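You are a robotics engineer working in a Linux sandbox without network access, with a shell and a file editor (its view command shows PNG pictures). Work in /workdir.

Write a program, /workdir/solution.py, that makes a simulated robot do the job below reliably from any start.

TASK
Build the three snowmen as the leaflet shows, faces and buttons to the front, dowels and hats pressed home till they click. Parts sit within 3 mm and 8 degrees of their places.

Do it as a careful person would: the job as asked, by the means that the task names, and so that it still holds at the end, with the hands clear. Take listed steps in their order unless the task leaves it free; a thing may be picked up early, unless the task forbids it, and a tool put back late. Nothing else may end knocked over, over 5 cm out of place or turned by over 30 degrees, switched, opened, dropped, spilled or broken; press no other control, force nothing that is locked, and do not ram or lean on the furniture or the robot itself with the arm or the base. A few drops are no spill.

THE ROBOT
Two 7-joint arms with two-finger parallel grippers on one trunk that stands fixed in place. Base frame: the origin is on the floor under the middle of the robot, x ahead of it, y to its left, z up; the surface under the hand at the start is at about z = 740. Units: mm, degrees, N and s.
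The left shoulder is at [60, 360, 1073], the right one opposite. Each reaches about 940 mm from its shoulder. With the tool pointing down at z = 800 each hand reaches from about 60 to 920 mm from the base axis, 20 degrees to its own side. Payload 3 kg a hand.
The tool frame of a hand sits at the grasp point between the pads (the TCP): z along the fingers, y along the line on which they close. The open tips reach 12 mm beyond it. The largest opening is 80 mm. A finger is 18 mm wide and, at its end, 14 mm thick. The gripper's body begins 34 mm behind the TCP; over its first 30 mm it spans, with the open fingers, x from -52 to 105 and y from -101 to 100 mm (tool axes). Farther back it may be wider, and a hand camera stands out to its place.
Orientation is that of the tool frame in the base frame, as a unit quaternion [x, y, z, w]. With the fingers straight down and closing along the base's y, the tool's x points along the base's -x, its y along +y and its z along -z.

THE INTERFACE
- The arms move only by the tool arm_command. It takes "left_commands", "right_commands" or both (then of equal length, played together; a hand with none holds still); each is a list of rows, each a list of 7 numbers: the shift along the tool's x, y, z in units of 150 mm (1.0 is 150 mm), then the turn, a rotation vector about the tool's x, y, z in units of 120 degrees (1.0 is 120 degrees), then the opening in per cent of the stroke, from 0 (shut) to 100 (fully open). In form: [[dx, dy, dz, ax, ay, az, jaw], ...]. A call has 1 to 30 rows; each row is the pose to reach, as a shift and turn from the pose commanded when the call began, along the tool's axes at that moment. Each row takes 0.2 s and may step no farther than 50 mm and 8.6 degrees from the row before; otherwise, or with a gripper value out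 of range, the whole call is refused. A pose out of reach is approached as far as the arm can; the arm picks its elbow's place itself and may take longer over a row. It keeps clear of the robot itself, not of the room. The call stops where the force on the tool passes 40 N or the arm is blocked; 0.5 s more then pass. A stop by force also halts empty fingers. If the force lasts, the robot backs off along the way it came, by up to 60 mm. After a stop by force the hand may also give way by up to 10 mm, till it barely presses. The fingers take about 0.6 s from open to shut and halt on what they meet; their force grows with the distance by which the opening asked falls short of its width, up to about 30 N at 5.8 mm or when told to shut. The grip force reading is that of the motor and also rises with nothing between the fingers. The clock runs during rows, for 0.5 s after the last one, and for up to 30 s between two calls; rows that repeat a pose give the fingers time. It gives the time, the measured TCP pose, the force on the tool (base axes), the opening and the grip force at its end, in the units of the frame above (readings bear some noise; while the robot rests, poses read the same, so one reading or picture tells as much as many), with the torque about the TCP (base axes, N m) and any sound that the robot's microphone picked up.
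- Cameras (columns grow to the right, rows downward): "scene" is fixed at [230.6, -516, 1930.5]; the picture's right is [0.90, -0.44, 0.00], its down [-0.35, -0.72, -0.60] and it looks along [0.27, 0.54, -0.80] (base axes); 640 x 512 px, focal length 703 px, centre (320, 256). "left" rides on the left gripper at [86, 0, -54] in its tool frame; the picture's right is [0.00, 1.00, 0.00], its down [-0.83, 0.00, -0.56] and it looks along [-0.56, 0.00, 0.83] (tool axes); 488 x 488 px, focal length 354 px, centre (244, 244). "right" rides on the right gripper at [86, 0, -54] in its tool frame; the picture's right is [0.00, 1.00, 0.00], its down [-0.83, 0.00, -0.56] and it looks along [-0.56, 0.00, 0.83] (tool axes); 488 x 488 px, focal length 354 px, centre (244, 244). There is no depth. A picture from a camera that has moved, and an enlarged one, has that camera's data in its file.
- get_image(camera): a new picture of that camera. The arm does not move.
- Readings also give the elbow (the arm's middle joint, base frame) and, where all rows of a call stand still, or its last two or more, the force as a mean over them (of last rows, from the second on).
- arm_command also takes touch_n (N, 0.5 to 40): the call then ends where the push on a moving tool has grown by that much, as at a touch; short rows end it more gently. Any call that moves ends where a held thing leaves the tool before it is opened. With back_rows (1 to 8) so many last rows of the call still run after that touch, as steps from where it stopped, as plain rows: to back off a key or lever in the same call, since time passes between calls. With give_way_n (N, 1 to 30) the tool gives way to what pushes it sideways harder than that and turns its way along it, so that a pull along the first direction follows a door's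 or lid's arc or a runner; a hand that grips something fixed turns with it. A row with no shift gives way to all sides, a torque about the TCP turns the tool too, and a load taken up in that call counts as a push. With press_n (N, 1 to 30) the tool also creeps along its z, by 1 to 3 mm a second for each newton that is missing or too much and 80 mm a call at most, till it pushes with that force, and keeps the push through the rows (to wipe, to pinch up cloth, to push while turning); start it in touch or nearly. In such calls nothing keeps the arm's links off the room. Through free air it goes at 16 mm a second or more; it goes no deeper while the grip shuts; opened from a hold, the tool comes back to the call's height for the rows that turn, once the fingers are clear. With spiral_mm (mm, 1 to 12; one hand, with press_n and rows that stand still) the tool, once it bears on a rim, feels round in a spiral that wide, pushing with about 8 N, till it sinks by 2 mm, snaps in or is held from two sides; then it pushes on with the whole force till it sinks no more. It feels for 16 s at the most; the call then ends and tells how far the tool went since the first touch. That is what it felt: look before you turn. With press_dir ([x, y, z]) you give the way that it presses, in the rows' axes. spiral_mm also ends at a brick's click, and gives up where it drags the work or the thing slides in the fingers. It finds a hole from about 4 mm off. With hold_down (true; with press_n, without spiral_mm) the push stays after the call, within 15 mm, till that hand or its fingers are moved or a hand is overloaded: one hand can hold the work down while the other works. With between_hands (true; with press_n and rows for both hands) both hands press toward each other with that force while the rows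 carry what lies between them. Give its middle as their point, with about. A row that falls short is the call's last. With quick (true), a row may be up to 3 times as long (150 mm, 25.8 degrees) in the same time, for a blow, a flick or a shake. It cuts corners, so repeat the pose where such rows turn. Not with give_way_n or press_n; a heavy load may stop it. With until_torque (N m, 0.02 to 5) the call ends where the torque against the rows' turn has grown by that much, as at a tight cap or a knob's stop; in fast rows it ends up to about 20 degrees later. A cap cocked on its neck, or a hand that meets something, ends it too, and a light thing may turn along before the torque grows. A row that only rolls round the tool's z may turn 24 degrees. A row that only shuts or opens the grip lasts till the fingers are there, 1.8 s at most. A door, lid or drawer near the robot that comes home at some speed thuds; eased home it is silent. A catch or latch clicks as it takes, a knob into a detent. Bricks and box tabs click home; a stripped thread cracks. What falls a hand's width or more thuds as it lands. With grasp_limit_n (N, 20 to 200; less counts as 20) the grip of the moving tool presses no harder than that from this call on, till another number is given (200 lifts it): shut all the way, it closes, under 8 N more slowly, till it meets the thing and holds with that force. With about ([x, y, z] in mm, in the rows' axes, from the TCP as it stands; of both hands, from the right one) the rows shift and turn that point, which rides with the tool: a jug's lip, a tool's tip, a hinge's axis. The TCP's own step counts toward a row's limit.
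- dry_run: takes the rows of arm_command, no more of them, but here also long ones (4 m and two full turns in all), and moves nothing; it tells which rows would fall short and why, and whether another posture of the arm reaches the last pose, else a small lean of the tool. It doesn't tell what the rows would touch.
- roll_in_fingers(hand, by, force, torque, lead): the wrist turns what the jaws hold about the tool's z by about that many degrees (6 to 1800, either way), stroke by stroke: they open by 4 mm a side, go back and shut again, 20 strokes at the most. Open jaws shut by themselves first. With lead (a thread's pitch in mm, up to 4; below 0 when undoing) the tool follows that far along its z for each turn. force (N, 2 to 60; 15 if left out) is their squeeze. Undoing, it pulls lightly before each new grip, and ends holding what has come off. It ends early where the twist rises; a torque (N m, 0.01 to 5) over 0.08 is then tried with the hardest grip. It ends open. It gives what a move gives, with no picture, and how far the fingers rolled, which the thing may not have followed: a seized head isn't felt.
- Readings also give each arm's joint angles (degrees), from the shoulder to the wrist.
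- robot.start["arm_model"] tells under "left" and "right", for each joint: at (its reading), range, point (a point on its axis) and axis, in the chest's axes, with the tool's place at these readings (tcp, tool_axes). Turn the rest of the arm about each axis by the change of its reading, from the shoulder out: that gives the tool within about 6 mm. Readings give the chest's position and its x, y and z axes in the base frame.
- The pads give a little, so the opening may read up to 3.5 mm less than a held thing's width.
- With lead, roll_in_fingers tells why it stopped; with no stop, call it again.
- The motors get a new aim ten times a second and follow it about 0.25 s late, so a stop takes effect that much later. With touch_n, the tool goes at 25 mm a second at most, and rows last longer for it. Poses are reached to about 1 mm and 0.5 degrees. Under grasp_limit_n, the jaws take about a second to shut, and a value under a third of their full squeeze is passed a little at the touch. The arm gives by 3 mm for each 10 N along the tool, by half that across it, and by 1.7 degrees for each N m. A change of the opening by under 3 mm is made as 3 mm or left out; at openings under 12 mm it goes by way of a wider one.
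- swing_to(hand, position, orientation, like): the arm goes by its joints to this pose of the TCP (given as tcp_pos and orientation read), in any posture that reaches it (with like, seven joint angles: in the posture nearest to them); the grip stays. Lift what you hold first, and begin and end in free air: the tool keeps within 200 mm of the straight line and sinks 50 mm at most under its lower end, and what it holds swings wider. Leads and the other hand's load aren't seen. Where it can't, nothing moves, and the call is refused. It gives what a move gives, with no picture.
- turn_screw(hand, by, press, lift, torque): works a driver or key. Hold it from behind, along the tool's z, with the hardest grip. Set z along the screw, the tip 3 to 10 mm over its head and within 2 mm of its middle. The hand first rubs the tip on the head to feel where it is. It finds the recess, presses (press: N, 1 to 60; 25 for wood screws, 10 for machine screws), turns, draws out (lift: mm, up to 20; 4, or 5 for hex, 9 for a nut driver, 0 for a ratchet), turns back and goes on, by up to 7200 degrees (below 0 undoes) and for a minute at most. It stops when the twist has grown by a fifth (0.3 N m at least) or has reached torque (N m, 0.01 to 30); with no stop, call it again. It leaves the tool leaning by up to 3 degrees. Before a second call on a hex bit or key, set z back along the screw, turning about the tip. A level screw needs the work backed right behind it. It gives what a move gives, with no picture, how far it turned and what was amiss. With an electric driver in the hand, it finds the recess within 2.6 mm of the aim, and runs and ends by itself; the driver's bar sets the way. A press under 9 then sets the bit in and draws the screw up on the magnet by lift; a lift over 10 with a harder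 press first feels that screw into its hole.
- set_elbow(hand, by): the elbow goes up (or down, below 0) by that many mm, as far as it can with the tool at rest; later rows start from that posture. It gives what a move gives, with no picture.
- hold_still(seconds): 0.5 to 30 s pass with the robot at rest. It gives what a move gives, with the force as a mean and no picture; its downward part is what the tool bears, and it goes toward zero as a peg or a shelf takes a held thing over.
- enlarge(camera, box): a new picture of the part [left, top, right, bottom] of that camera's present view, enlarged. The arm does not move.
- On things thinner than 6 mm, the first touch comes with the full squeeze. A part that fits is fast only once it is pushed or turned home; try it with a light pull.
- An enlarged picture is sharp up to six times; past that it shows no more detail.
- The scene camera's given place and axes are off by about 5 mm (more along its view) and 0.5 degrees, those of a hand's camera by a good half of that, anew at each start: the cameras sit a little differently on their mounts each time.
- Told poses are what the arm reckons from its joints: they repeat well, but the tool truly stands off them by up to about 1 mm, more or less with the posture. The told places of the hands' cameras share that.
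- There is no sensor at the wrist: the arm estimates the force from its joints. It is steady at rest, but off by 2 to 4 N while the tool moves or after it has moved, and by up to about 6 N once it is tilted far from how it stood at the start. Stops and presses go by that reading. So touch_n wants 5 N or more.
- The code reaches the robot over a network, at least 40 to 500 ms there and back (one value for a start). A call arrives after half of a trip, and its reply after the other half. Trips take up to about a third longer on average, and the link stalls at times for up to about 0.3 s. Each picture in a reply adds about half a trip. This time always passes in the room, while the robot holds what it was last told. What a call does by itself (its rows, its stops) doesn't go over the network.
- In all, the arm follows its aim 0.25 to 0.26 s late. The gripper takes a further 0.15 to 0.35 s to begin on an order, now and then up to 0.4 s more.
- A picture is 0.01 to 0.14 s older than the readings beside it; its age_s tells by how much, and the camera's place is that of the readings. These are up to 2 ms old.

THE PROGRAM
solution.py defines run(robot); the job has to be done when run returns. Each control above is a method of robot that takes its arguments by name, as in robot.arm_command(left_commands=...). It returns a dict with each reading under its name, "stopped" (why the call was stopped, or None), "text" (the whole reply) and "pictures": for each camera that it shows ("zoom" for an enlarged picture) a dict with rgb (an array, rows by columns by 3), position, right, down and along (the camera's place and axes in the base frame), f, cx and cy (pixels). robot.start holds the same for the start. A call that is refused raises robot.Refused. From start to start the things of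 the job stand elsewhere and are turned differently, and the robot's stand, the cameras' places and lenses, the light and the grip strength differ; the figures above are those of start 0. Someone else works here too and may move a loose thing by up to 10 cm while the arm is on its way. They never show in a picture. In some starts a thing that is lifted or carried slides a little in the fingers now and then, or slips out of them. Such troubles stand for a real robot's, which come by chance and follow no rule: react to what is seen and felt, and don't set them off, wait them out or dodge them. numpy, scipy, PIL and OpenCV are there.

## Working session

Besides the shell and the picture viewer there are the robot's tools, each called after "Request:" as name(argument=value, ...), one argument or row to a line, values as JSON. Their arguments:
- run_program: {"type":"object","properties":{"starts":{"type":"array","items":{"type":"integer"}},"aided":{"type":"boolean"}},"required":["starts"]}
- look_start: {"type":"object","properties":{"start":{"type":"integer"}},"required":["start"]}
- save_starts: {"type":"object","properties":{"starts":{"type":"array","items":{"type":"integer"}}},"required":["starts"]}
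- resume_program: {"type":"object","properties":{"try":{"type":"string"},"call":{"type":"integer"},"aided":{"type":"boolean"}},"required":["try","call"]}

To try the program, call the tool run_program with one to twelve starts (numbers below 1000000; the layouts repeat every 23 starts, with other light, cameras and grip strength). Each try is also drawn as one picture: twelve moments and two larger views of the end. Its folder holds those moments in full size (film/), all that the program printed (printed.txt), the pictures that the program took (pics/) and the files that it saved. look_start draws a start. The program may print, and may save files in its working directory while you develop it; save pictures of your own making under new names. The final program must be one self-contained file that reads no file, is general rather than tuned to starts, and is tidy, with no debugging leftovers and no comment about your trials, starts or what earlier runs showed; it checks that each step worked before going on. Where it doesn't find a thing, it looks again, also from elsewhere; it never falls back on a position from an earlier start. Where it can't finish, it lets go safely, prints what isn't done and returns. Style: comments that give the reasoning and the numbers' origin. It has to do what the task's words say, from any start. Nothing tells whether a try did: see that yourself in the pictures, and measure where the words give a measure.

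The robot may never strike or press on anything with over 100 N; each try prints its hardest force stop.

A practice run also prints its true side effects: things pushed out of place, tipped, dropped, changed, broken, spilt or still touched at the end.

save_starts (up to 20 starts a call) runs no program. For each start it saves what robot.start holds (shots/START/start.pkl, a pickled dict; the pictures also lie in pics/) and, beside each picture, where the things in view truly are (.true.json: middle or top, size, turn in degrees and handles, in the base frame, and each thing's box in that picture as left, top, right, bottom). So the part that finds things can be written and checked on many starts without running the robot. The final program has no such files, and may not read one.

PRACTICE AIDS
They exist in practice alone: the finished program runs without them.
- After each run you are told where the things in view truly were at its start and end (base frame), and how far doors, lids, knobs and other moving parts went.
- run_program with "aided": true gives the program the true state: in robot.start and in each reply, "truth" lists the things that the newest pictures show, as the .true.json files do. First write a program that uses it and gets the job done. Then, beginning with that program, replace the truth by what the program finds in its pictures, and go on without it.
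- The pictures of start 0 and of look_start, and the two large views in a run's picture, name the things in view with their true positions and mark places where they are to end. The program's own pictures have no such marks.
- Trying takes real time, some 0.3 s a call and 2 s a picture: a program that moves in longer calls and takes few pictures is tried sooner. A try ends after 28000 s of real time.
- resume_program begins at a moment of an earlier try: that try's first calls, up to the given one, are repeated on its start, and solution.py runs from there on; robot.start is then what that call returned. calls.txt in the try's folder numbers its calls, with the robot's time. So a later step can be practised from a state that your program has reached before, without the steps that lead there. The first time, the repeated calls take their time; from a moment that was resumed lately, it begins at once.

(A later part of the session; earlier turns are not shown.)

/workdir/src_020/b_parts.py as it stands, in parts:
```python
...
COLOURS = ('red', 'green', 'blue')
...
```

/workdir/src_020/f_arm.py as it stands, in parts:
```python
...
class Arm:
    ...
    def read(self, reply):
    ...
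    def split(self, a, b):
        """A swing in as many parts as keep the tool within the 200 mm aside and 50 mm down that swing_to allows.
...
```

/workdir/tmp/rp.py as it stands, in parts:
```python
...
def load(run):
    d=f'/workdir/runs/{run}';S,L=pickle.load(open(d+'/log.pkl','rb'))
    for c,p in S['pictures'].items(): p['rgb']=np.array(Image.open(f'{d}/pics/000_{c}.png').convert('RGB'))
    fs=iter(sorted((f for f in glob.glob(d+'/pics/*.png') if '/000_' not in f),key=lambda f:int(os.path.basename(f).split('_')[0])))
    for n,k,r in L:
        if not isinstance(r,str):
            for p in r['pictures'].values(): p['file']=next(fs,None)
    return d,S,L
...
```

Request:
run_program(
  starts=[87,88,89,90,91,92,93,94,96,98,99,100],
  aided=true,
)

```text
start 87: the program ran to its end; ended at 963 s after 626 calls; force stops 0; side effects: none; picture: runs/027_start87/film.png
truly, at the start (base frame, mm): red buttoned ball middle [640.0, 588.0, 774.0], turned 75.0 degrees; red buttoned belly middle [487.0, 214.0, 769.0], turned 7.0 degrees; red scarf ring middle [745.0, 176.0, 760.0], turned -90.0 degrees; red cheeked head middle [727.0, 469.0, 765.0], turned 169.0 degrees; green buttoned ball middle [588.0, 511.0, 770.0], turned 7.0 degrees; green buttoned belly middle [763.0, 575.0, 766.0], turned -4.0 degrees; green scarf ring middle [745.0, 106.0, 760.0], turned -90.0 degrees; green cheeked head middle [654.0, 353.0, 763.0], turned 50.0 degrees; blue buttoned ball middle [650.0, 442.0, 767.0], turned 74.0 degrees; blue buttoned belly middle [728.0, 650.0, 755.0], turned 102.0 degrees; blue scarf ring middle [745.0, 246.0, 760.0], turned -90.0 degrees; blue cheeked head middle [401.0, 569.0, 752.0], turned 170.0 degrees; red tipped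 dowel middle [745.0, -144.0, 830.0], turned -90.0 degrees; red banded hat middle [615.0, -184.0, 762.0], turned -90.0 degrees; green tipped dowel middle [745.0, -204.0, 822.0], turned -90.0 degrees; green banded hat middle [603.0, -25.0, 761.0], turned 1.0 degrees
truly, at the end (base frame, mm): red buttoned ball middle [601.0, 261.0, 794.0], turned -89.0 degrees; red buttoned belly middle [600.0, 262.0, 839.0], turned -90.0 degrees; red scarf ring middle [600.0, 261.0, 863.0], turned -60.0 degrees; red cheeked head middle [595.0, 262.0, 883.0], turned -90.0 degrees; green buttoned ball middle [600.0, 171.0, 790.0], turned -88.0 degrees; green buttoned belly middle [600.0, 172.0, 828.0], turned -90.0 degrees; green scarf ring middle [600.0, 171.0, 850.0], turned -54.0 degrees; green cheeked head middle [596.0, 171.0, 868.0], turned -91.0 degrees; blue buttoned ball middle [600.0, 88.0, 787.0], turned -90.0 degrees; blue buttoned belly middle [601.0, 88.0, 819.0], turned -91.0 degrees; blue scarf ring middle [600.0, 88.0, 837.0], turned -92.0 degrees; blue cheeked head middle [595.0, 89.0, 854.0], turned -90.0 degrees; red banded hat middle [599.0, 261.0, 913.0], turned -11.0 degrees; green tipped dowel middle [600.0, 171.0, 823.0], turned -70.0 degrees; green banded hat middle [600.0, 170.0, 894.0], turned 19.0 degrees; blue tipped dowel middle [600.0, 88.0, 815.0], turned -72.0 degrees
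The red belly: it is no longer where it was
All three snowmen are built.

start 88: the program ran to its end; ended at 1527 s after 923 calls; force stops 0; side effects: none; picture: runs/027_start88/film.png
truly, at the start (base frame, mm): red buttoned ball middle [767.0, 561.0, 774.0], turned -164.0 degrees; red buttoned belly middle [417.0, 548.0, 762.0], turned 74.0 degrees; red scarf ring middle [795.0, 126.0, 760.0], turned -90.0 degrees; red cheeked head middle [745.0, 268.0, 765.0], turned 92.0 degrees; green buttoned ball middle [639.0, 469.0, 770.0], turned -84.0 degrees; green buttoned belly middle [678.0, 599.0, 757.0], turned -93.0 degrees; green scarf ring middle [795.0, 56.0, 760.0], turned -90.0 degrees; green cheeked head middle [831.0, 489.0, 763.0], turned 136.0 degrees; blue buttoned ball middle [729.0, 386.0, 767.0], turned 101.0 degrees; blue buttoned belly middle [729.0, 470.0, 764.0], turned -25.0 degrees; blue scarf ring middle [795.0, 196.0, 760.0], turned -90.0 degrees; blue cheeked head middle [543.0, 428.0, 761.0], turned -43.0 degrees; red tipped dowel middle [795.0, -194.0, 830.0], turned -90.0 degrees; red banded hat middle [665.0, -234.0, 762.0], turned -90.0 degrees; green tipped dowel middle [795.0, -254.0, 822.0], turned -90.0 degrees; green banded hat middle [640.0, -94.0, 761.0], turned 99.0 degrees
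truly, at the end (base frame, mm): red buttoned ball middle [650.0, 212.0, 794.0], turned -90.0 degrees; red buttoned belly middle [650.0, 212.0, 839.0], turned -88.0 degrees; red scarf ring middle [650.0, 212.0, 863.0], turned -120.0 degrees; red cheeked head middle [644.0, 212.0, 883.0], turned -90.0 degrees; green buttoned ball middle [650.0, 121.0, 790.0], turned -90.0 degrees; green buttoned belly middle [650.0, 121.0, 828.0], turned -89.0 degrees; green scarf ring middle [650.0, 121.0, 850.0], turned -55.0 degrees; green cheeked head middle [644.0, 121.0, 868.0], turned -89.0 degrees; blue buttoned ball middle [651.0, 38.0, 787.0], turned -91.0 degrees; blue buttoned belly middle [651.0, 38.0, 819.0], turned -90.0 degrees; blue scarf ring middle [651.0, 38.0, 837.0], turned -115.0 degrees; blue cheeked head middle [646.0, 38.0, 854.0], turned -90.0 degrees; red banded hat middle [650.0, 212.0, 913.0], turned -11.0 degrees; green banded hat middle [650.0, 122.0, 894.0], turned 143.0 degrees; blue banded hat middle [652.0, 39.0, 877.0], turned -88.0 degrees; stock room door middle [685.0, -668.0, 999.0], turned to 92.0 degrees (shut 0.0, open 100.0)
truly, parts that move: stock room door turns from 0 (shut) to 100 (open) degrees: 92 at the start, 92 to 92 on the way, 92 at the end
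The green belly: it is no longer where it was
The green belly: it has slipped out
The green belly: the hand met something
The red scarf: it did not come up with the hand
The blue scarf: it did not come up with the hand
The red hat: the snowman leans
The green hat: the snowman leans
The blue hat: the snowman leans
All three snowmen are built.

start 89: the program ran to its end; ended at 1118 s after 658 calls; force stops 0; side effects: none; picture: runs/027_start89/film.png
truly, at the start (base frame, mm): red buttoned ball middle [661.0, 608.0, 774.0], turned 166.0 degrees; red buttoned belly middle [467.0, 548.0, 762.0], turned -21.0 degrees; red scarf ring middle [745.0, 176.0, 760.0], turned -90.0 degrees; red cheeked head middle [775.0, 356.0, 765.0], turned -139.0 degrees; green buttoned ball middle [510.0, 473.0, 770.0], turned 110.0 degrees; green buttoned belly middle [743.0, 605.0, 766.0], turned 104.0 degrees; green scarf ring middle [745.0, 106.0, 760.0], turned -90.0 degrees; green cheeked head middle [658.0, 440.0, 763.0], turned 68.0 degrees; blue buttoned ball middle [680.0, 317.0, 767.0], turned -102.0 degrees; blue buttoned belly middle [782.0, 428.0, 764.0], turned -17.0 degrees; blue scarf ring middle [745.0, 246.0, 760.0], turned -90.0 degrees; blue cheeked head middle [566.0, 552.0, 761.0], turned -46.0 degrees; red tipped dowel middle [745.0, -144.0, 830.0], turned -90.0 degrees; red banded hat middle [615.0, -184.0, 762.0], turned -90.0 degrees; green tipped dowel middle [745.0, -204.0, 822.0], turned -90.0 degrees; green banded hat middle [595.0, -34.0, 761.0], turned -90.0 degrees
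truly, at the end (base frame, mm): red buttoned ball middle [601.0, 260.0, 794.0], turned -92.0 degrees; red buttoned belly middle [601.0, 260.0, 839.0], turned -89.0 degrees; red scarf ring middle [601.0, 260.0, 863.0], turned -124.0 degrees; red cheeked head middle [596.0, 261.0, 883.0], turned -91.0 degrees; green buttoned ball middle [601.0, 170.0, 790.0], turned -91.0 degrees; green buttoned belly middle [601.0, 171.0, 828.0], turned -90.0 degrees; green scarf ring middle [600.0, 171.0, 850.0], turned -64.0 degrees; green cheeked head middle [595.0, 171.0, 868.0], turned -91.0 degrees; blue buttoned ball middle [599.0, 87.0, 787.0], turned -91.0 degrees; blue buttoned belly middle [600.0, 87.0, 819.0], turned -91.0 degrees; blue scarf ring middle [599.0, 87.0, 837.0], turned -109.0 degrees; blue cheeked head middle [593.0, 88.0, 854.0], turned -91.0 degrees; red banded hat middle [601.0, 260.0, 913.0], turned -92.0 degrees; green banded hat middle [600.0, 170.0, 894.0], turned -42.0 degrees; blue banded hat middle [599.0, 88.0, 877.0], turned 81.0 degrees; stock room door middle [635.0, -618.0, 999.0], turned to 92.0 degrees (shut 0.0, open 100.0)
truly, parts that move: stock room door turns from 0 (shut) to 100 (open) degrees: 92 at the start, 92 to 92 on the way, 92 at the end
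The red ball: it did not come up with the hand
The blue hat: the snowman leans
All three snowmen are built.

start 90: the program ran to its end; ended at 1017 s after 642 calls; force stops 0; side effects: none; picture: runs/027_start90/film.png
truly, at the start (base frame, mm): red buttoned ball middle [634.0, 592.0, 765.0], turned -155.0 degrees; red buttoned belly middle [365.0, 166.0, 762.0], turned -100.0 degrees; red scarf ring middle [745.0, 126.0, 760.0], turned -90.0 degrees; red cheeked head middle [722.0, 414.0, 765.0], turned 37.0 degrees; green buttoned ball middle [491.0, 415.0, 770.0], turned 65.0 degrees; green buttoned belly middle [725.0, 623.0, 757.0], turned -18.0 degrees; green scarf ring middle [745.0, 56.0, 760.0], turned -90.0 degrees; green cheeked head middle [653.0, 461.0, 763.0], turned -80.0 degrees; blue buttoned ball middle [681.0, 320.0, 767.0], turned 151.0 degrees; blue buttoned belly middle [635.0, 398.0, 764.0], turned 99.0 degrees; blue scarf ring middle [745.0, 196.0, 760.0], turned -90.0 degrees; blue cheeked head middle [503.0, 516.0, 761.0], turned -90.0 degrees; red tipped dowel middle [745.0, -194.0, 830.0], turned -90.0 degrees; red banded hat middle [615.0, -234.0, 762.0], turned -90.0 degrees; green tipped dowel middle [745.0, -254.0, 822.0], turned -90.0 degrees; green banded hat middle [607.0, -103.0, 761.0], turned 21.0 degrees
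truly, at the end (base frame, mm): red buttoned ball middle [600.0, 211.0, 794.0], turned -92.0 degrees; red buttoned belly middle [599.0, 211.0, 839.0], turned -91.0 degrees; red scarf ring middle [600.0, 211.0, 863.0], turned -117.0 degrees; red cheeked head middle [594.0, 211.0, 883.0], turned -89.0 degrees; green buttoned ball middle [599.0, 121.0, 790.0], turned -91.0 degrees; green buttoned belly middle [600.0, 121.0, 828.0], turned -92.0 degrees; green scarf ring middle [599.0, 121.0, 850.0], turned -65.0 degrees; green cheeked head middle [594.0, 121.0, 868.0], turned -91.0 degrees; blue buttoned ball middle [599.0, 38.0, 787.0], turned -91.0 degrees; blue buttoned belly middle [599.0, 37.0, 819.0], turned -91.0 degrees; blue scarf ring middle [599.0, 38.0, 837.0], turned -103.0 degrees; blue cheeked head middle [594.0, 38.0, 854.0], turned -91.0 degrees; red banded hat middle [599.0, 211.0, 913.0], turned -13.0 degrees; green banded hat middle [599.0, 120.0, 894.0], turned 58.0 degrees; blue banded hat middle [600.0, 37.0, 877.0], turned -66.0 degrees; stock room door lever middle [347.0, -658.0, 1021.0], turned to -0.0 degrees (shut 0.0, open 40.0)
truly, parts that move: stock room door lever turns from 0 (shut) to 40 (open) degrees: -0 at the start, -0 to -0 on the way, -0 at the end
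The blue hat: the snowman leans
All three snowmen are built.

start 91: the program ran to its end; ended at 1447 s after 835 calls; force stops 0; side effects: none; picture: runs/027_start91/film.png
truly, at the start (base frame, mm): red buttoned ball middle [756.0, 693.0, 765.0], turned 153.0 degrees; red buttoned belly middle [419.0, 359.0, 760.0], turned -165.0 degrees; red scarf ring middle [745.0, 226.0, 760.0], turned -90.0 degrees; red cheeked head middle [634.0, 684.0, 756.0], turned 2.0 degrees; green buttoned ball middle [592.0, 434.0, 770.0], turned -84.0 degrees; green buttoned belly middle [871.0, 441.0, 757.0], turned 76.0 degrees; green scarf ring middle [745.0, 156.0, 760.0], turned -90.0 degrees; green cheeked head middle [747.0, 451.0, 763.0], turned -104.0 degrees; blue buttoned ball middle [737.0, 368.0, 767.0], turned -147.0 degrees; blue buttoned belly middle [783.0, 543.0, 764.0], turned 128.0 degrees; blue scarf ring middle [745.0, 296.0, 760.0], turned -90.0 degrees; blue cheeked head middle [502.0, 549.0, 761.0], turned 63.0 degrees; red tipped dowel middle [745.0, -94.0, 830.0], turned -90.0 degrees; red banded hat middle [615.0, -134.0, 762.0], turned -90.0 degrees; green tipped dowel middle [745.0, -154.0, 822.0], turned -90.0 degrees; green banded hat middle [577.0, 26.0, 761.0], turned 105.0 degrees
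truly, at the end (base frame, mm): red buttoned ball middle [600.0, 311.0, 794.0], turned -90.0 degrees; red buttoned belly middle [600.0, 311.0, 839.0], turned -90.0 degrees; red scarf ring middle [600.0, 311.0, 863.0], turned -62.0 degrees; red cheeked head middle [595.0, 310.0, 883.0], turned -90.0 degrees; green buttoned ball middle [599.0, 220.0, 790.0], turned -95.0 degrees; green buttoned belly middle [600.0, 221.0, 828.0], turned -88.0 degrees; green scarf ring middle [600.0, 221.0, 850.0], turned -116.0 degrees; green cheeked head middle [595.0, 220.0, 868.0], turned -90.0 degrees; blue buttoned ball middle [600.0, 138.0, 787.0], turned -90.0 degrees; blue buttoned belly middle [600.0, 138.0, 819.0], turned -91.0 degrees; blue scarf ring middle [600.0, 138.0, 837.0], turned -116.0 degrees; blue cheeked head middle [594.0, 138.0, 854.0], turned -90.0 degrees; red banded hat middle [600.0, 311.0, 913.0], turned -121.0 degrees; green banded hat middle [601.0, 221.0, 894.0], turned -159.0 degrees; blue banded hat middle [600.0, 138.0, 877.0], turned -99.0 degrees; stock room door middle [635.0, -568.0, 999.0], turned to 92.0 degrees (shut 0.0, open 100.0)
truly, parts that move: stock room door turns from 0 (shut) to 100 (open) degrees: 92 at the start, 92 to 92 on the way, 92 at the end
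The green hat: the snowman leans
The blue hat: the snowman leans
All three snowmen are built.

start 92: the program ran to its end; ended at 1334 s after 668 calls; force stops 0; side effects: none; picture: runs/027_start92/film.png
truly, at the start (base frame, mm): red buttoned ball middle [660.0, 556.0, 774.0], turned -52.0 degrees; red buttoned belly middle [511.0, 280.0, 769.0], turned 79.0 degrees; red scarf ring middle [745.0, 176.0, 760.0], turned -90.0 degrees; red cheeked head middle [634.0, 403.0, 765.0], turned 162.0 degrees; green buttoned ball middle [526.0, 444.0, 770.0], turned -106.0 degrees; green buttoned belly middle [762.0, 634.0, 757.0], turned 167.0 degrees; green scarf ring middle [745.0, 106.0, 760.0], turned -90.0 degrees; green cheeked head middle [636.0, 662.0, 754.0], turned -156.0 degrees; blue buttoned ball middle [681.0, 326.0, 767.0], turned -167.0 degrees; blue buttoned belly middle [704.0, 382.0, 764.0], turned -13.0 degrees; blue scarf ring middle [745.0, 246.0, 760.0], turned -90.0 degrees; blue cheeked head middle [551.0, 378.0, 761.0], turned -53.0 degrees; red tipped dowel middle [745.0, -144.0, 830.0], turned -90.0 degrees; red banded hat middle [615.0, -184.0, 762.0], turned -90.0 degrees; green tipped dowel middle [745.0, -204.0, 822.0], turned -90.0 degrees; green banded hat middle [595.0, -34.0, 761.0], turned -90.0 degrees
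truly, at the end (base frame, mm): red buttoned ball middle [600.0, 261.0, 794.0], turned -90.0 degrees; red buttoned belly middle [599.0, 261.0, 839.0], turned -90.0 degrees; red scarf ring middle [600.0, 262.0, 863.0], turned -55.0 degrees; red cheeked head middle [594.0, 261.0, 883.0], turned -91.0 degrees; green buttoned ball middle [599.0, 170.0, 790.0], turned -95.0 degrees; green buttoned belly middle [599.0, 171.0, 828.0], turned -91.0 degrees; green scarf ring middle [599.0, 171.0, 850.0], turned -62.0 degrees; green cheeked head middle [594.0, 171.0, 868.0], turned -90.0 degrees; blue buttoned ball middle [599.0, 88.0, 787.0], turned -90.0 degrees; blue buttoned belly middle [599.0, 88.0, 819.0], turned -90.0 degrees; blue scarf ring middle [599.0, 88.0, 837.0], turned -130.0 degrees; blue cheeked head middle [594.0, 88.0, 854.0], turned -91.0 degrees; red banded hat middle [600.0, 261.0, 913.0], turned -97.0 degrees; green banded hat middle [599.0, 172.0, 894.0], turned -72.0 degrees; blue banded hat middle [599.0, 88.0, 877.0], turned -55.0 degrees; stock room door middle [635.0, -618.0, 999.0], turned to 92.0 degrees (shut 0.0, open 100.0)
truly, parts that move: stock room door turns from 0 (shut) to 100 (open) degrees: 92 at the start, 92 to 92 on the way, 92 at the end
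The green hat: the snowman leans
The green hat: the snowman leans
All three snowmen are built.

start 93: the program ran to its end; ended at 1216 s after 730 calls; force stops 0; side effects: none; picture: runs/027_start93/film.png
truly, at the start (base frame, mm): red buttoned ball middle [687.0, 602.0, 774.0], turned -178.0 degrees; red buttoned belly middle [562.0, 341.0, 769.0], turned -139.0 degrees; red scarf ring middle [795.0, 176.0, 760.0], turned -90.0 degrees; red cheeked head middle [705.0, 404.0, 765.0], turned 87.0 degrees; green buttoned ball middle [462.0, 476.0, 761.0], turned 109.0 degrees; green buttoned belly middle [775.0, 560.0, 766.0], turned -59.0 degrees; green scarf ring middle [795.0, 106.0, 760.0], turned -90.0 degrees; green cheeked head middle [881.0, 394.0, 753.0], turned 95.0 degrees; blue buttoned ball middle [756.0, 324.0, 767.0], turned 3.0 degrees; blue buttoned belly middle [818.0, 452.0, 764.0], turned 109.0 degrees; blue scarf ring middle [795.0, 246.0, 760.0], turned -90.0 degrees; blue cheeked head middle [539.0, 562.0, 761.0], turned -99.0 degrees; red tipped dowel middle [795.0, -144.0, 830.0], turned -90.0 degrees; red banded hat middle [665.0, -184.0, 762.0], turned -90.0 degrees; green tipped dowel middle [795.0, -204.0, 822.0], turned -90.0 degrees; green banded hat middle [645.0, -34.0, 761.0], turned -90.0 degrees
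truly, at the end (base frame, mm): red buttoned ball middle [650.0, 261.0, 794.0], turned -89.0 degrees; red buttoned belly middle [650.0, 261.0, 839.0], turned -90.0 degrees; red scarf ring middle [650.0, 261.0, 863.0], turned -120.0 degrees; red cheeked head middle [645.0, 261.0, 883.0], turned -90.0 degrees; green buttoned ball middle [651.0, 171.0, 790.0], turned -90.0 degrees; green buttoned belly middle [651.0, 171.0, 828.0], turned -90.0 degrees; green scarf ring middle [651.0, 171.0, 850.0], turned -54.0 degrees; green cheeked head middle [646.0, 171.0, 868.0], turned -91.0 degrees; blue buttoned ball middle [651.0, 88.0, 787.0], turned -90.0 degrees; blue buttoned belly middle [651.0, 88.0, 819.0], turned -89.0 degrees; blue scarf ring middle [651.0, 88.0, 837.0], turned -110.0 degrees; blue cheeked head middle [645.0, 88.0, 854.0], turned -90.0 degrees; red banded hat middle [651.0, 261.0, 913.0], turned 3.0 degrees; green banded hat middle [652.0, 171.0, 894.0], turned -60.0 degrees; blue banded hat middle [650.0, 88.0, 877.0], turned -84.0 degrees; stock room door middle [685.0, -618.0, 999.0], turned to 92.0 degrees (shut 0.0, open 100.0)
truly, parts that move: stock room door turns from 0 (shut) to 100 (open) degrees: 92 at the start, 92 to 92 on the way, 92 at the end
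The red hat: the snowman leans
The blue hat: the snowman leans
All three snowmen are built.

start 94: the program ran to its end; ended at 1079 s after 643 calls; force stops 0; side effects: none; picture: runs/027_start94/film.png
truly, at the start (base frame, mm): red buttoned ball middle [752.0, 328.0, 774.0], turned 127.0 degrees; red buttoned belly middle [537.0, 358.0, 769.0], turned -150.0 degrees; red scarf ring middle [745.0, 176.0, 760.0], turned -90.0 degrees; red cheeked head middle [775.0, 429.0, 765.0], turned -44.0 degrees; green buttoned ball middle [491.0, 550.0, 770.0], turned -79.0 degrees; green buttoned belly middle [775.0, 536.0, 766.0], turned 34.0 degrees; green scarf ring middle [745.0, 106.0, 760.0], turned -90.0 degrees; green cheeked head middle [770.0, 592.0, 763.0], turned -90.0 degrees; blue buttoned ball middle [686.0, 644.0, 758.0], turned -17.0 degrees; blue buttoned belly middle [639.0, 459.0, 764.0], turned -26.0 degrees; blue scarf ring middle [745.0, 246.0, 760.0], turned -90.0 degrees; blue cheeked head middle [606.0, 381.0, 761.0], turned -53.0 degrees; red tipped dowel middle [745.0, -144.0, 830.0], turned -90.0 degrees; red banded hat middle [597.0, -168.0, 762.0], turned 179.0 degrees; green tipped dowel middle [745.0, -204.0, 822.0], turned -90.0 degrees; green banded hat middle [595.0, -34.0, 761.0], turned -90.0 degrees
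truly, at the end (base frame, mm): red buttoned ball middle [600.0, 262.0, 794.0], turned -90.0 degrees; red buttoned belly middle [600.0, 262.0, 839.0], turned -90.0 degrees; red scarf ring middle [600.0, 262.0, 863.0], turned -50.0 degrees; red cheeked head middle [595.0, 262.0, 883.0], turned -91.0 degrees; green buttoned ball middle [601.0, 171.0, 790.0], turned -94.0 degrees; green buttoned belly middle [600.0, 172.0, 828.0], turned -91.0 degrees; green scarf ring middle [600.0, 172.0, 850.0], turned -68.0 degrees; green cheeked head middle [595.0, 171.0, 868.0], turned -90.0 degrees; blue buttoned ball middle [601.0, 88.0, 787.0], turned -91.0 degrees; blue buttoned belly middle [601.0, 88.0, 819.0], turned -91.0 degrees; blue scarf ring middle [601.0, 89.0, 837.0], turned -98.0 degrees; blue cheeked head middle [595.0, 88.0, 854.0], turned -90.0 degrees; red banded hat middle [600.0, 261.0, 913.0], turned -178.0 degrees; green tipped dowel middle [600.0, 171.0, 823.0], turned -72.0 degrees; green banded hat middle [600.0, 172.0, 894.0], turned -43.0 degrees; blue banded hat middle [601.0, 89.0, 876.0], turned 140.0 degrees
truly, parts that move: stock room door lever turns from 0 (shut) to 40 (open) degrees: -0 at the start, -0 to -0 on the way, -0 at the end
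The green belly: it sits 0.0 mm high and 7 degrees turned
The green scarf: it did not come up with the hand
The red hat: it sits 3.7 mm high and 0 degrees turned
All three snowmen are built.

start 96: the program ran to its end; ended at 986 s after 631 calls; force stops 0; side effects: none; picture: runs/027_start96/film.png
truly, at the start (base frame, mm): red buttoned ball middle [744.0, 545.0, 774.0], turned 101.0 degrees; red buttoned belly middle [615.0, 438.0, 769.0], turned -17.0 degrees; red scarf ring middle [795.0, 126.0, 760.0], turned -90.0 degrees; red cheeked head middle [782.0, 344.0, 765.0], turned 105.0 degrees; green buttoned ball middle [539.0, 503.0, 770.0], turned 137.0 degrees; green buttoned belly middle [826.0, 513.0, 766.0], turned 160.0 degrees; green scarf ring middle [795.0, 56.0, 760.0], turned -90.0 degrees; green cheeked head middle [693.0, 350.0, 763.0], turned 62.0 degrees; blue buttoned ball middle [884.0, 348.0, 758.0], turned -75.0 degrees; blue buttoned belly middle [710.0, 421.0, 764.0], turned -52.0 degrees; blue scarf ring middle [795.0, 196.0, 760.0], turned -90.0 degrees; blue cheeked head middle [581.0, 367.0, 761.0], turned -168.0 degrees; red tipped dowel middle [795.0, -194.0, 830.0], turned -90.0 degrees; red banded hat middle [665.0, -234.0, 762.0], turned -90.0 degrees; green tipped dowel middle [795.0, -254.0, 822.0], turned -90.0 degrees; green banded hat middle [645.0, -84.0, 761.0], turned -90.0 degrees
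truly, at the end (base frame, mm): red buttoned ball middle [651.0, 211.0, 794.0], turned -90.0 degrees; red buttoned belly middle [651.0, 211.0, 839.0], turned -89.0 degrees; red scarf ring middle [650.0, 211.0, 863.0], turned -121.0 degrees; red cheeked head middle [645.0, 211.0, 883.0], turned -92.0 degrees; green buttoned ball middle [651.0, 120.0, 790.0], turned -90.0 degrees; green buttoned belly middle [651.0, 120.0, 828.0], turned -90.0 degrees; green scarf ring middle [651.0, 121.0, 850.0], turned -115.0 degrees; green cheeked head middle [646.0, 120.0, 868.0], turned -90.0 degrees; blue buttoned ball middle [651.0, 37.0, 787.0], turned -90.0 degrees; blue buttoned belly middle [651.0, 38.0, 819.0], turned -90.0 degrees; blue scarf ring middle [651.0, 38.0, 837.0], turned -93.0 degrees; blue cheeked head middle [646.0, 38.0, 854.0], turned -89.0 degrees; red banded hat middle [650.0, 210.0, 913.0], turned -33.0 degrees; green banded hat middle [650.0, 120.0, 894.0], turned -51.0 degrees; blue tipped dowel middle [651.0, 38.0, 815.0], turned -87.0 degrees; blue banded hat middle [651.0, 38.0, 876.0], turned -58.0 degrees
The green hat: the snowman leans
All three snowmen are built.

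start 98: the program ran to its end; ended at 1126 s after 721 calls; force stops 0; side effects: none; picture: runs/027_start98/film.png
truly, at the start (base frame, mm): red buttoned ball middle [715.0, 568.0, 774.0], turned 139.0 degrees; red buttoned belly middle [537.0, 463.0, 769.0], turned 114.0 degrees; red scarf ring middle [795.0, 226.0, 760.0], turned -90.0 degrees; red cheeked head middle [825.0, 511.0, 765.0], turned 29.0 degrees; green buttoned ball middle [537.0, 301.0, 770.0], turned 138.0 degrees; green buttoned belly middle [668.0, 687.0, 757.0], turned 102.0 degrees; green scarf ring middle [795.0, 156.0, 760.0], turned -90.0 degrees; green cheeked head middle [888.0, 410.0, 754.0], turned 148.0 degrees; blue buttoned ball middle [806.0, 693.0, 758.0], turned 67.0 degrees; blue buttoned belly middle [797.0, 433.0, 764.0], turned 128.0 degrees; blue scarf ring middle [795.0, 296.0, 760.0], turned -90.0 degrees; blue cheeked head middle [638.0, 524.0, 761.0], turned -129.0 degrees; red tipped dowel middle [795.0, -94.0, 830.0], turned -90.0 degrees; red banded hat middle [665.0, -134.0, 762.0], turned -90.0 degrees; green tipped dowel middle [795.0, -154.0, 822.0], turned -90.0 degrees; green banded hat middle [645.0, 16.0, 761.0], turned -90.0 degrees
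truly, at the end (base frame, mm): red buttoned ball middle [650.0, 311.0, 794.0], turned -90.0 degrees; red buttoned belly middle [650.0, 312.0, 839.0], turned -90.0 degrees; red scarf ring middle [650.0, 312.0, 863.0], turned -60.0 degrees; red cheeked head middle [645.0, 311.0, 883.0], turned -89.0 degrees; green buttoned ball middle [650.0, 221.0, 790.0], turned -90.0 degrees; green buttoned belly middle [649.0, 222.0, 828.0], turned -90.0 degrees; green scarf ring middle [649.0, 221.0, 850.0], turned -50.0 degrees; green cheeked head middle [643.0, 221.0, 868.0], turned -90.0 degrees; blue buttoned ball middle [649.0, 138.0, 787.0], turned -89.0 degrees; blue buttoned belly middle [649.0, 139.0, 819.0], turned -93.0 degrees; blue scarf ring middle [649.0, 138.0, 837.0], turned -80.0 degrees; blue cheeked head middle [643.0, 138.0, 854.0], turned -91.0 degrees; red banded hat middle [650.0, 311.0, 913.0], turned 19.0 degrees; green tipped dowel middle [649.0, 221.0, 823.0], turned -30.0 degrees; green banded hat middle [648.0, 221.0, 894.0], turned -18.0 degrees; blue tipped dowel middle [649.0, 138.0, 815.0], turned -62.0 degrees
The green belly: it sits 0.0 mm high and 9 degrees turned
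The green head: it sits 0.0 mm high and 13 degrees turned
All three snowmen are built.

start 99: the program ran to its end; ended at 1103 s after 637 calls; force stops 0; side effects: none; picture: runs/027_start99/film.png
truly, at the start (base frame, mm): red buttoned ball middle [663.0, 616.0, 774.0], turned -153.0 degrees; red buttoned belly middle [568.0, 279.0, 769.0], turned 115.0 degrees; red scarf ring middle [795.0, 226.0, 760.0], turned -90.0 degrees; red cheeked head middle [679.0, 420.0, 765.0], turned -72.0 degrees; green buttoned ball middle [568.0, 493.0, 770.0], turned 28.0 degrees; green buttoned belly middle [724.0, 515.0, 766.0], turned 160.0 degrees; green scarf ring middle [795.0, 156.0, 760.0], turned -90.0 degrees; green cheeked head middle [751.0, 701.0, 754.0], turned -41.0 degrees; blue buttoned ball middle [850.0, 434.0, 767.0], turned 93.0 degrees; blue buttoned belly middle [836.0, 693.0, 755.0], turned -150.0 degrees; blue scarf ring middle [795.0, 296.0, 760.0], turned -90.0 degrees; blue cheeked head middle [540.0, 564.0, 761.0], turned 6.0 degrees; red tipped dowel middle [795.0, -94.0, 830.0], turned -90.0 degrees; red banded hat middle [665.0, -134.0, 762.0], turned -90.0 degrees; green tipped dowel middle [795.0, -154.0, 822.0], turned -90.0 degrees; green banded hat middle [649.0, 3.0, 761.0], turned -54.0 degrees
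truly, at the end (base frame, mm): red buttoned ball middle [649.0, 311.0, 794.0], turned -89.0 degrees; red buttoned belly middle [649.0, 311.0, 839.0], turned -90.0 degrees; red scarf ring middle [649.0, 311.0, 863.0], turned -60.0 degrees; red cheeked head middle [644.0, 310.0, 883.0], turned -91.0 degrees; green buttoned ball middle [649.0, 221.0, 790.0], turned -90.0 degrees; green buttoned belly middle [649.0, 221.0, 828.0], turned -90.0 degrees; green scarf ring middle [649.0, 220.0, 850.0], turned -64.0 degrees; green cheeked head middle [643.0, 221.0, 868.0], turned -90.0 degrees; blue buttoned ball middle [650.0, 138.0, 787.0], turned -90.0 degrees; blue buttoned belly middle [650.0, 138.0, 819.0], turned -90.0 degrees; blue scarf ring middle [650.0, 138.0, 837.0], turned -83.0 degrees; blue cheeked head middle [644.0, 139.0, 854.0], turned -90.0 degrees; red banded hat middle [648.0, 311.0, 913.0], turned 5.0 degrees; green tipped dowel middle [649.0, 220.0, 823.0], turned -43.0 degrees; green banded hat middle [648.0, 220.0, 894.0], turned -19.0 degrees; blue tipped dowel middle [649.0, 138.0, 815.0], turned -56.0 degrees
The blue belly: it is no longer where it was
All three snowmen are built.

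start 100: the program ran to its end; ended at 1677 s after 943 calls; force stops 0; side effects: none; picture: runs/027_start100/film.png
truly, at the start (base frame, mm): red buttoned ball middle [660.0, 408.0, 774.0], turned 28.0 degrees; red buttoned belly middle [503.0, 300.0, 769.0], turned 75.0 degrees; red scarf ring middle [745.0, 126.0, 760.0], turned -90.0 degrees; red cheeked head middle [629.0, 588.0, 756.0], turned -59.0 degrees; green buttoned ball middle [520.0, 219.0, 770.0], turned -170.0 degrees; green buttoned belly middle [701.0, 598.0, 757.0], turned -111.0 degrees; green scarf ring middle [745.0, 56.0, 760.0], turned -90.0 degrees; green cheeked head middle [656.0, 332.0, 763.0], turned -45.0 degrees; blue buttoned ball middle [763.0, 444.0, 767.0], turned 90.0 degrees; blue buttoned belly middle [719.0, 269.0, 764.0], turned 141.0 degrees; blue scarf ring middle [745.0, 196.0, 760.0], turned -90.0 degrees; blue cheeked head middle [448.0, 418.0, 751.0], turned -138.0 degrees; red tipped dowel middle [745.0, -194.0, 830.0], turned -90.0 degrees; red banded hat middle [615.0, -234.0, 762.0], turned -90.0 degrees; green tipped dowel middle [745.0, -254.0, 822.0], turned -90.0 degrees; green banded hat middle [595.0, -84.0, 761.0], turned -90.0 degrees
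truly, at the end (base frame, mm): red buttoned ball middle [600.0, 211.0, 794.0], turned -90.0 degrees; red buttoned belly middle [600.0, 212.0, 839.0], turned -89.0 degrees; red scarf ring middle [600.0, 211.0, 863.0], turned -119.0 degrees; red cheeked head middle [595.0, 211.0, 883.0], turned -90.0 degrees; green buttoned ball middle [600.0, 121.0, 790.0], turned -90.0 degrees; green buttoned belly middle [600.0, 121.0, 828.0], turned -91.0 degrees; green scarf ring middle [600.0, 121.0, 850.0], turned -61.0 degrees; green cheeked head middle [594.0, 122.0, 868.0], turned -90.0 degrees; blue buttoned ball middle [601.0, 38.0, 787.0], turned -90.0 degrees; blue buttoned belly middle [601.0, 38.0, 819.0], turned -89.0 degrees; blue scarf ring middle [601.0, 38.0, 837.0], turned -113.0 degrees; blue cheeked head middle [595.0, 38.0, 854.0], turned -90.0 degrees; red banded hat middle [600.0, 211.0, 913.0], turned -11.0 degrees; green banded hat middle [600.0, 122.0, 894.0], turned -63.0 degrees; blue tipped dowel middle [600.0, 38.0, 815.0], turned -60.0 degrees; blue banded hat middle [601.0, 39.0, 876.0], turned -91.0 degrees
While looking for the blue ball: no free way for the arm
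The blue ball: it is no longer where it was
The red hat: the snowman leans
The green hat: the snowman leans
All three snowmen are built.
```

```bash
cd /workdir; cat > tmp/t71.py <<'EOF'
exec(open('/workdir/tmp/lib.py').read())
import os
rows=[]
for name in sorted(os.listdir('runs')):
    if name[:3] not in sys.argv[1:]: continue
    d,S,L=load(name);T={};T0={}
    for n,k,r in [(0,0,S)]+L:
        if not isinstance(r,str):
            for t in r.get('truth') or []: T[t['name']]=t;T0.setdefault(t['name'],t)
    if 'red scarf ring' not in T0: continue
    kit=np.array(T0['red scarf ring']['centre'][:2])-(145,0)
    txt=open(d+'/dev.txt').read()
    m=re.findall(r'calibrate \[.*?\] \[(.*?)\] (\S+)',txt)
    if len(m)<2: continue
    o=np.array(m[-1][0].split(),float)[:2]
    s=name+' origin-kit '+str((o-kit).round(1))
    for c,y in zip(COLOURS,(85,-5,-88.5)):
        ln=re.findall(rf'lean_of {c} hat \[(.*?)\].* lean (\S+)',txt)
        if not ln: continue
        h=np.array(T[c+' banded hat']['centre'][:2])-kit-(0,y);b=np.array(T[c+' buttoned ball']['centre'][:2])-kit-(0,y)
        e=np.array(ln[-1][0].split(),float)[:2]-kit-(0,y)
        rows.append((*h,*b,*e,float(ln[-1][1]),*(o-kit)))
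        s+=f' | {c[0]} {h} est {e.round(1)} '+'>'.join(x[1] for x in ln)
    print(s)
r=np.array(rows);print('true hat off pct',np.percentile(np.hypot(r[:,0],r[:,1]),[50,75,90,97,100]),'est-true sd',(r[:,4:6]-r[:,:2]).std(axis=0),(r[:,4:6]-r[:,:2]).mean(axis=0),'origin',r[:,7:].mean(axis=0),r[:,7:].std(axis=0),'ball',r[:,2:4].mean(axis=0),r[:,2:4].std(axis=0),'hat',r[:,:2].mean(axis=0),r[:,:2].std(axis=0))
EOF
python3 tmp/t71.py 026 027 | sed 's/  */ /g'
```

```text
Traceback (most recent call last):
  File "/workdir/tmp/t71.py", line 20, in <module>
    h=np.array(T[c+' banded hat']['centre'][:2])-kit-(0,y);b=np.array(T[c+' buttoned ball']['centre'][:2])-kit-(0,y)
               ~^^^^^^^^^^^^^^^^^
KeyError: 'blue banded hat'
```

```bash
cd /workdir && ls runs/027_start88 runs/027_start88/film; ls runs/027_start88/pics | tail -5; tail -3 runs/027_start88/calls.txt | cut -c1-300; grep -v survey runs/027_start88/dev.txt | tail -22 | sed 's/  */ /g' | cut -c1-170
```

```text
runs/027_start88:
calls.txt
dev.txt
film
film.png
log.pkl
pics
printed.txt
snap.pkl
solution.py

runs/027_start88/film:
00_0s.png
01_53s.png
02_92s.png
03_151s.png
04_246s.png
05_347s.png
06_532s.png
07_693s.png
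08_859s.png
09_1060s.png
10_1240s.png
11_1527s.png
980_zoom.png
982_zoom.json
982_zoom.png
984_zoom.json
984_zoom.png
921 1522.7 s enlarge
922 1524.6 s swing_to
923 1526.5 s swing_to
[867-874] t1448 examine blue hat? [ 665.4 -159.1 764.2] tilt 0.0 yaw 90.0 removed
[874-879] t1458 grasp blue hat right on_its_seat cost 2 [119, 6, 0] hold [-0.8 0. 6.6] w 18.9/19.4
[879-880] t1460 lift 
[880-881] t1462 approach cost 0.7
[882-882] t1462 gauge_hold hold [-0.7 -0.6 6.4] axis [0.026, 0.037, -0.999] w 18.9 tool [120, 6, 0]
[881-882] t1462 sight_guide [650.3 37.8 875. ] [0.001, -0.002, 1.0]
[880-884] t1471 enter 
 call 886 arm_command stopped: stopped in row 10 (right hand): the force on the tool change ['heard: snap']
[887-889] t1479 release blue hat [649.1 37.1 879.2] tilt 0.2 yaw 30.1
[884-889] t1479 settle 
[889-893] t1482 lean_of blue hat [648.1 37.5 880.4] tilt 0.0 yaw 30.1 lean 2.1
[895-900] t1498 grasp blue hat left on_its_seat cost 4 [147, 0, 0] hold [-0.6 0. 5.8] w 18.9/19.4
[902-904] t1504 release blue hat [649.7 37.8 880.5] tilt 0.3 yaw 57.6
[900-904] t1504 settle 
[904-909] t1509 lean_of blue hat [651. 37.5 880.5] tilt 0.0 yaw 57.6 lean 1.0
[867-909] t1509 build blue hat True
[909-913] t1514 lean_of red hat [649.2 210.4 917.6] tilt 0.0 yaw 70.9 | T [650.0, 212.0, 913.0] 0 -11.0 lean 0.6
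[909-913] t1514 build red hat True
[913-917] t1519 lean_of green hat [648.8 121. 898.1] tilt 0.0 yaw 74.8 | T [650.0, 122.0, 894.0] 1 143.0 lean 1.0
[913-917] t1519 build green hat True
[917-921] t1522 lean_of blue hat [651.1 37.5 880.4] tilt 0.0 yaw 57.6 lean 1.0
[917-921] t1522 build blue hat True
```

```bash
cd /workdir && sed -i "s/        if not ln: continue/        if not ln or T.get(c+' banded hat',{'centre':[0,0,0]})['centre'][2]<860: continue/" tmp/t71.py && python3 tmp/t71.py 026 027 | sed 's/  */ /g'
```

```text
026_start1007 origin-kit [ 0.2 -1.2] | r [-1. 1.] est [-0.8 1. ] 1.2>1.2 | g [1. 0.] est [0.7 0.1] 1.2>0.5
026_start1021 origin-kit [ 0.4 -0.8] | r [ 0. -1.] est [ 0.7 -0.3] 1.7>1.0 | g [0. 0.] est [0.5 0.4] 1.1>0.3
026_start1115 origin-kit [-0.7 -2.1] | r [-1. 0.] est [-0.4 -0.6] 1.0>0.4 | g [-1. -1.] est [-1. -0.7] 1.5>0.4
026_start72 origin-kit [ 0.1 -1.8] | r [0. 0.] est [-1. -0.7] 3.2>0.5>1.3 | g [ 0. -1.] est [-0.4 -1.2] 1.7>1.0
026_start74 origin-kit [ 0.2 -1.3] | r [0. 0.] est [ 0.5 -0.6] 0.9>1.1 | g [0. 0.] est [ 0.6 -0.5] 0.2>0.7
026_start79 origin-kit [-0.5 -0.5] | r [-2. 0.] est [-1.9 -0.1] 0.9>1.3 | g [0. 1.] est [-0.3 0.2] 2.3>2.0>1.1>0.9
026_start81 origin-kit [-0.5 -2. ] | r [ 0. -1.] est [-0.2 -0.9] 2.7>0.7>0.5 | g [-1. -1.] est [-0.9 -1.5] 1.4>1.0
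026_start82 origin-kit [ 0.6 -1.2] | r [0. 0.] est [ 0.3 -0.8] 0.7>1.0 | g [ 0. -1.] est [ 0.7 -0.8] 1.2>1.1
026_start83 origin-kit [ 0.1 -1.3] | r [ 0. -1.] est [ 0.3 -0.9] 1.3>1.1 | g [0. 0.] est [0.1 0.2] 0.7>0.0
026_start84 origin-kit [-1.1 -1.6] | r [-1. -1.] est [-1.8 0.4] 3.6>0.4>0.8 | g [-1. -1.] est [-1.1 0.1] 1.8>0.2>0.2
026_start85 origin-kit [ 0.6 -1.1] | r [0. 1.] est [0.1 0.3] 0.5>0.1 | g [ 1. -1.] est [ 1.3 -1. ] 1.4>1.5
026_start86 origin-kit [-0.5 -1.6] | r [-1. 1.] est [-1. 1.] 0.8>2.3>1.2 | g [-1. 1.] est [-1.2 -0.1] 0.9>1.9>0.7
027_start100 origin-kit [-0.1 -1.2] | r [0. 0.] est [-0.5 -0.6] 1.8>0.7>1.0 | g [0. 1.] est [0. 0.8] 3.2>0.3>0.5
027_start87 origin-kit [ 0.4 -1.3] | r [-1. 0.] est [0.1 0.3] 1.5>0.2 | g [ 0. -1.] est [ 0.8 -0.6] 1.2>0.9
027_start88 origin-kit [-0.2 -1.5] | r [0. 1.] est [-0.8 -0.6] 2.0>0.2>0.6 | g [0. 1.] est [-1.2 0. ] 2.2>1.6>1.0
027_start89 origin-kit [ 0.9 -2.1] | r [ 1. -1.] est [ 0.7 -0.8] 0.6>1.4 | g [ 0. -1.] est [-0.1 -0.7] 1.1>0.9
027_start90 origin-kit [-0.9 -1.2] | r [-1. 0.] est [-0.9 0.6] 1.6>0.5 | g [-1. -1.] est [-0.9 -0.5] 1.4>0.8
027_start91 origin-kit [-0.7 -2.1] | r [0. 0.] est [-0.7 -0.8] 0.1>0.4 | g [1. 0.] est [-0.8 -1.1] 2.1>0.8>0.5 | b [0. 0.5] est [-1.4 -1.3] 2.8>1.2>1.6
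027_start92 origin-kit [ 0. -1.4] | r [0. 0.] est [-0.5 -0.6] 0.4>1.0 | g [-1. 1.] est [-1. 0.1] 2.2>1.2>1.9>1.0 | b [-1. 0.5] est [-1.7 -0.2] 1.1>1.6
027_start93 origin-kit [-0.2 -1.5] | r [1. 0.] est [ 0.7 -0.6] 2.0>0.9>1.2 | g [2. 0.] est [1.2 0.3] 1.3>1.5
027_start94 origin-kit [ 0.2 -1. ] | r [0. 0.] est [-0.3 0.4] 0.7>0.3 | g [0. 1.] est [-0.7 1.2] 1.2>1.2
027_start96 origin-kit [ 0.1 -2.2] | r [ 0. -1.] est [-0.4 -1.8] 1.2>1.1 | g [ 0. -1.] est [-0.5 -1.7] 2.0>1.3>1.1
027_start98 origin-kit [-0.6 -0.9] | r [0. 0.] est [ 0.1 -0.5] 0.6>1.2 | g [-2. 0.] est [-1.5 -0.4] 1.2>1.4
027_start99 origin-kit [-0.7 -1.5] | r [-2. 0.] est [-1.7 -0.4] 1.2>1.0 | g [-2. -1.] est [-1.9 -0.7] 1.6>1.4
true hat off pct [1. 1.41 1.47 2. 2.24] est-true sd [0.58 0.64] [-0.12 -0.22] origin [-0.13 -1.45] [0.51 0.44] ball [ 0.1 -0.02] [0.67 0.67] hat [-0.28 -0.12] [0.83 0.73]
```

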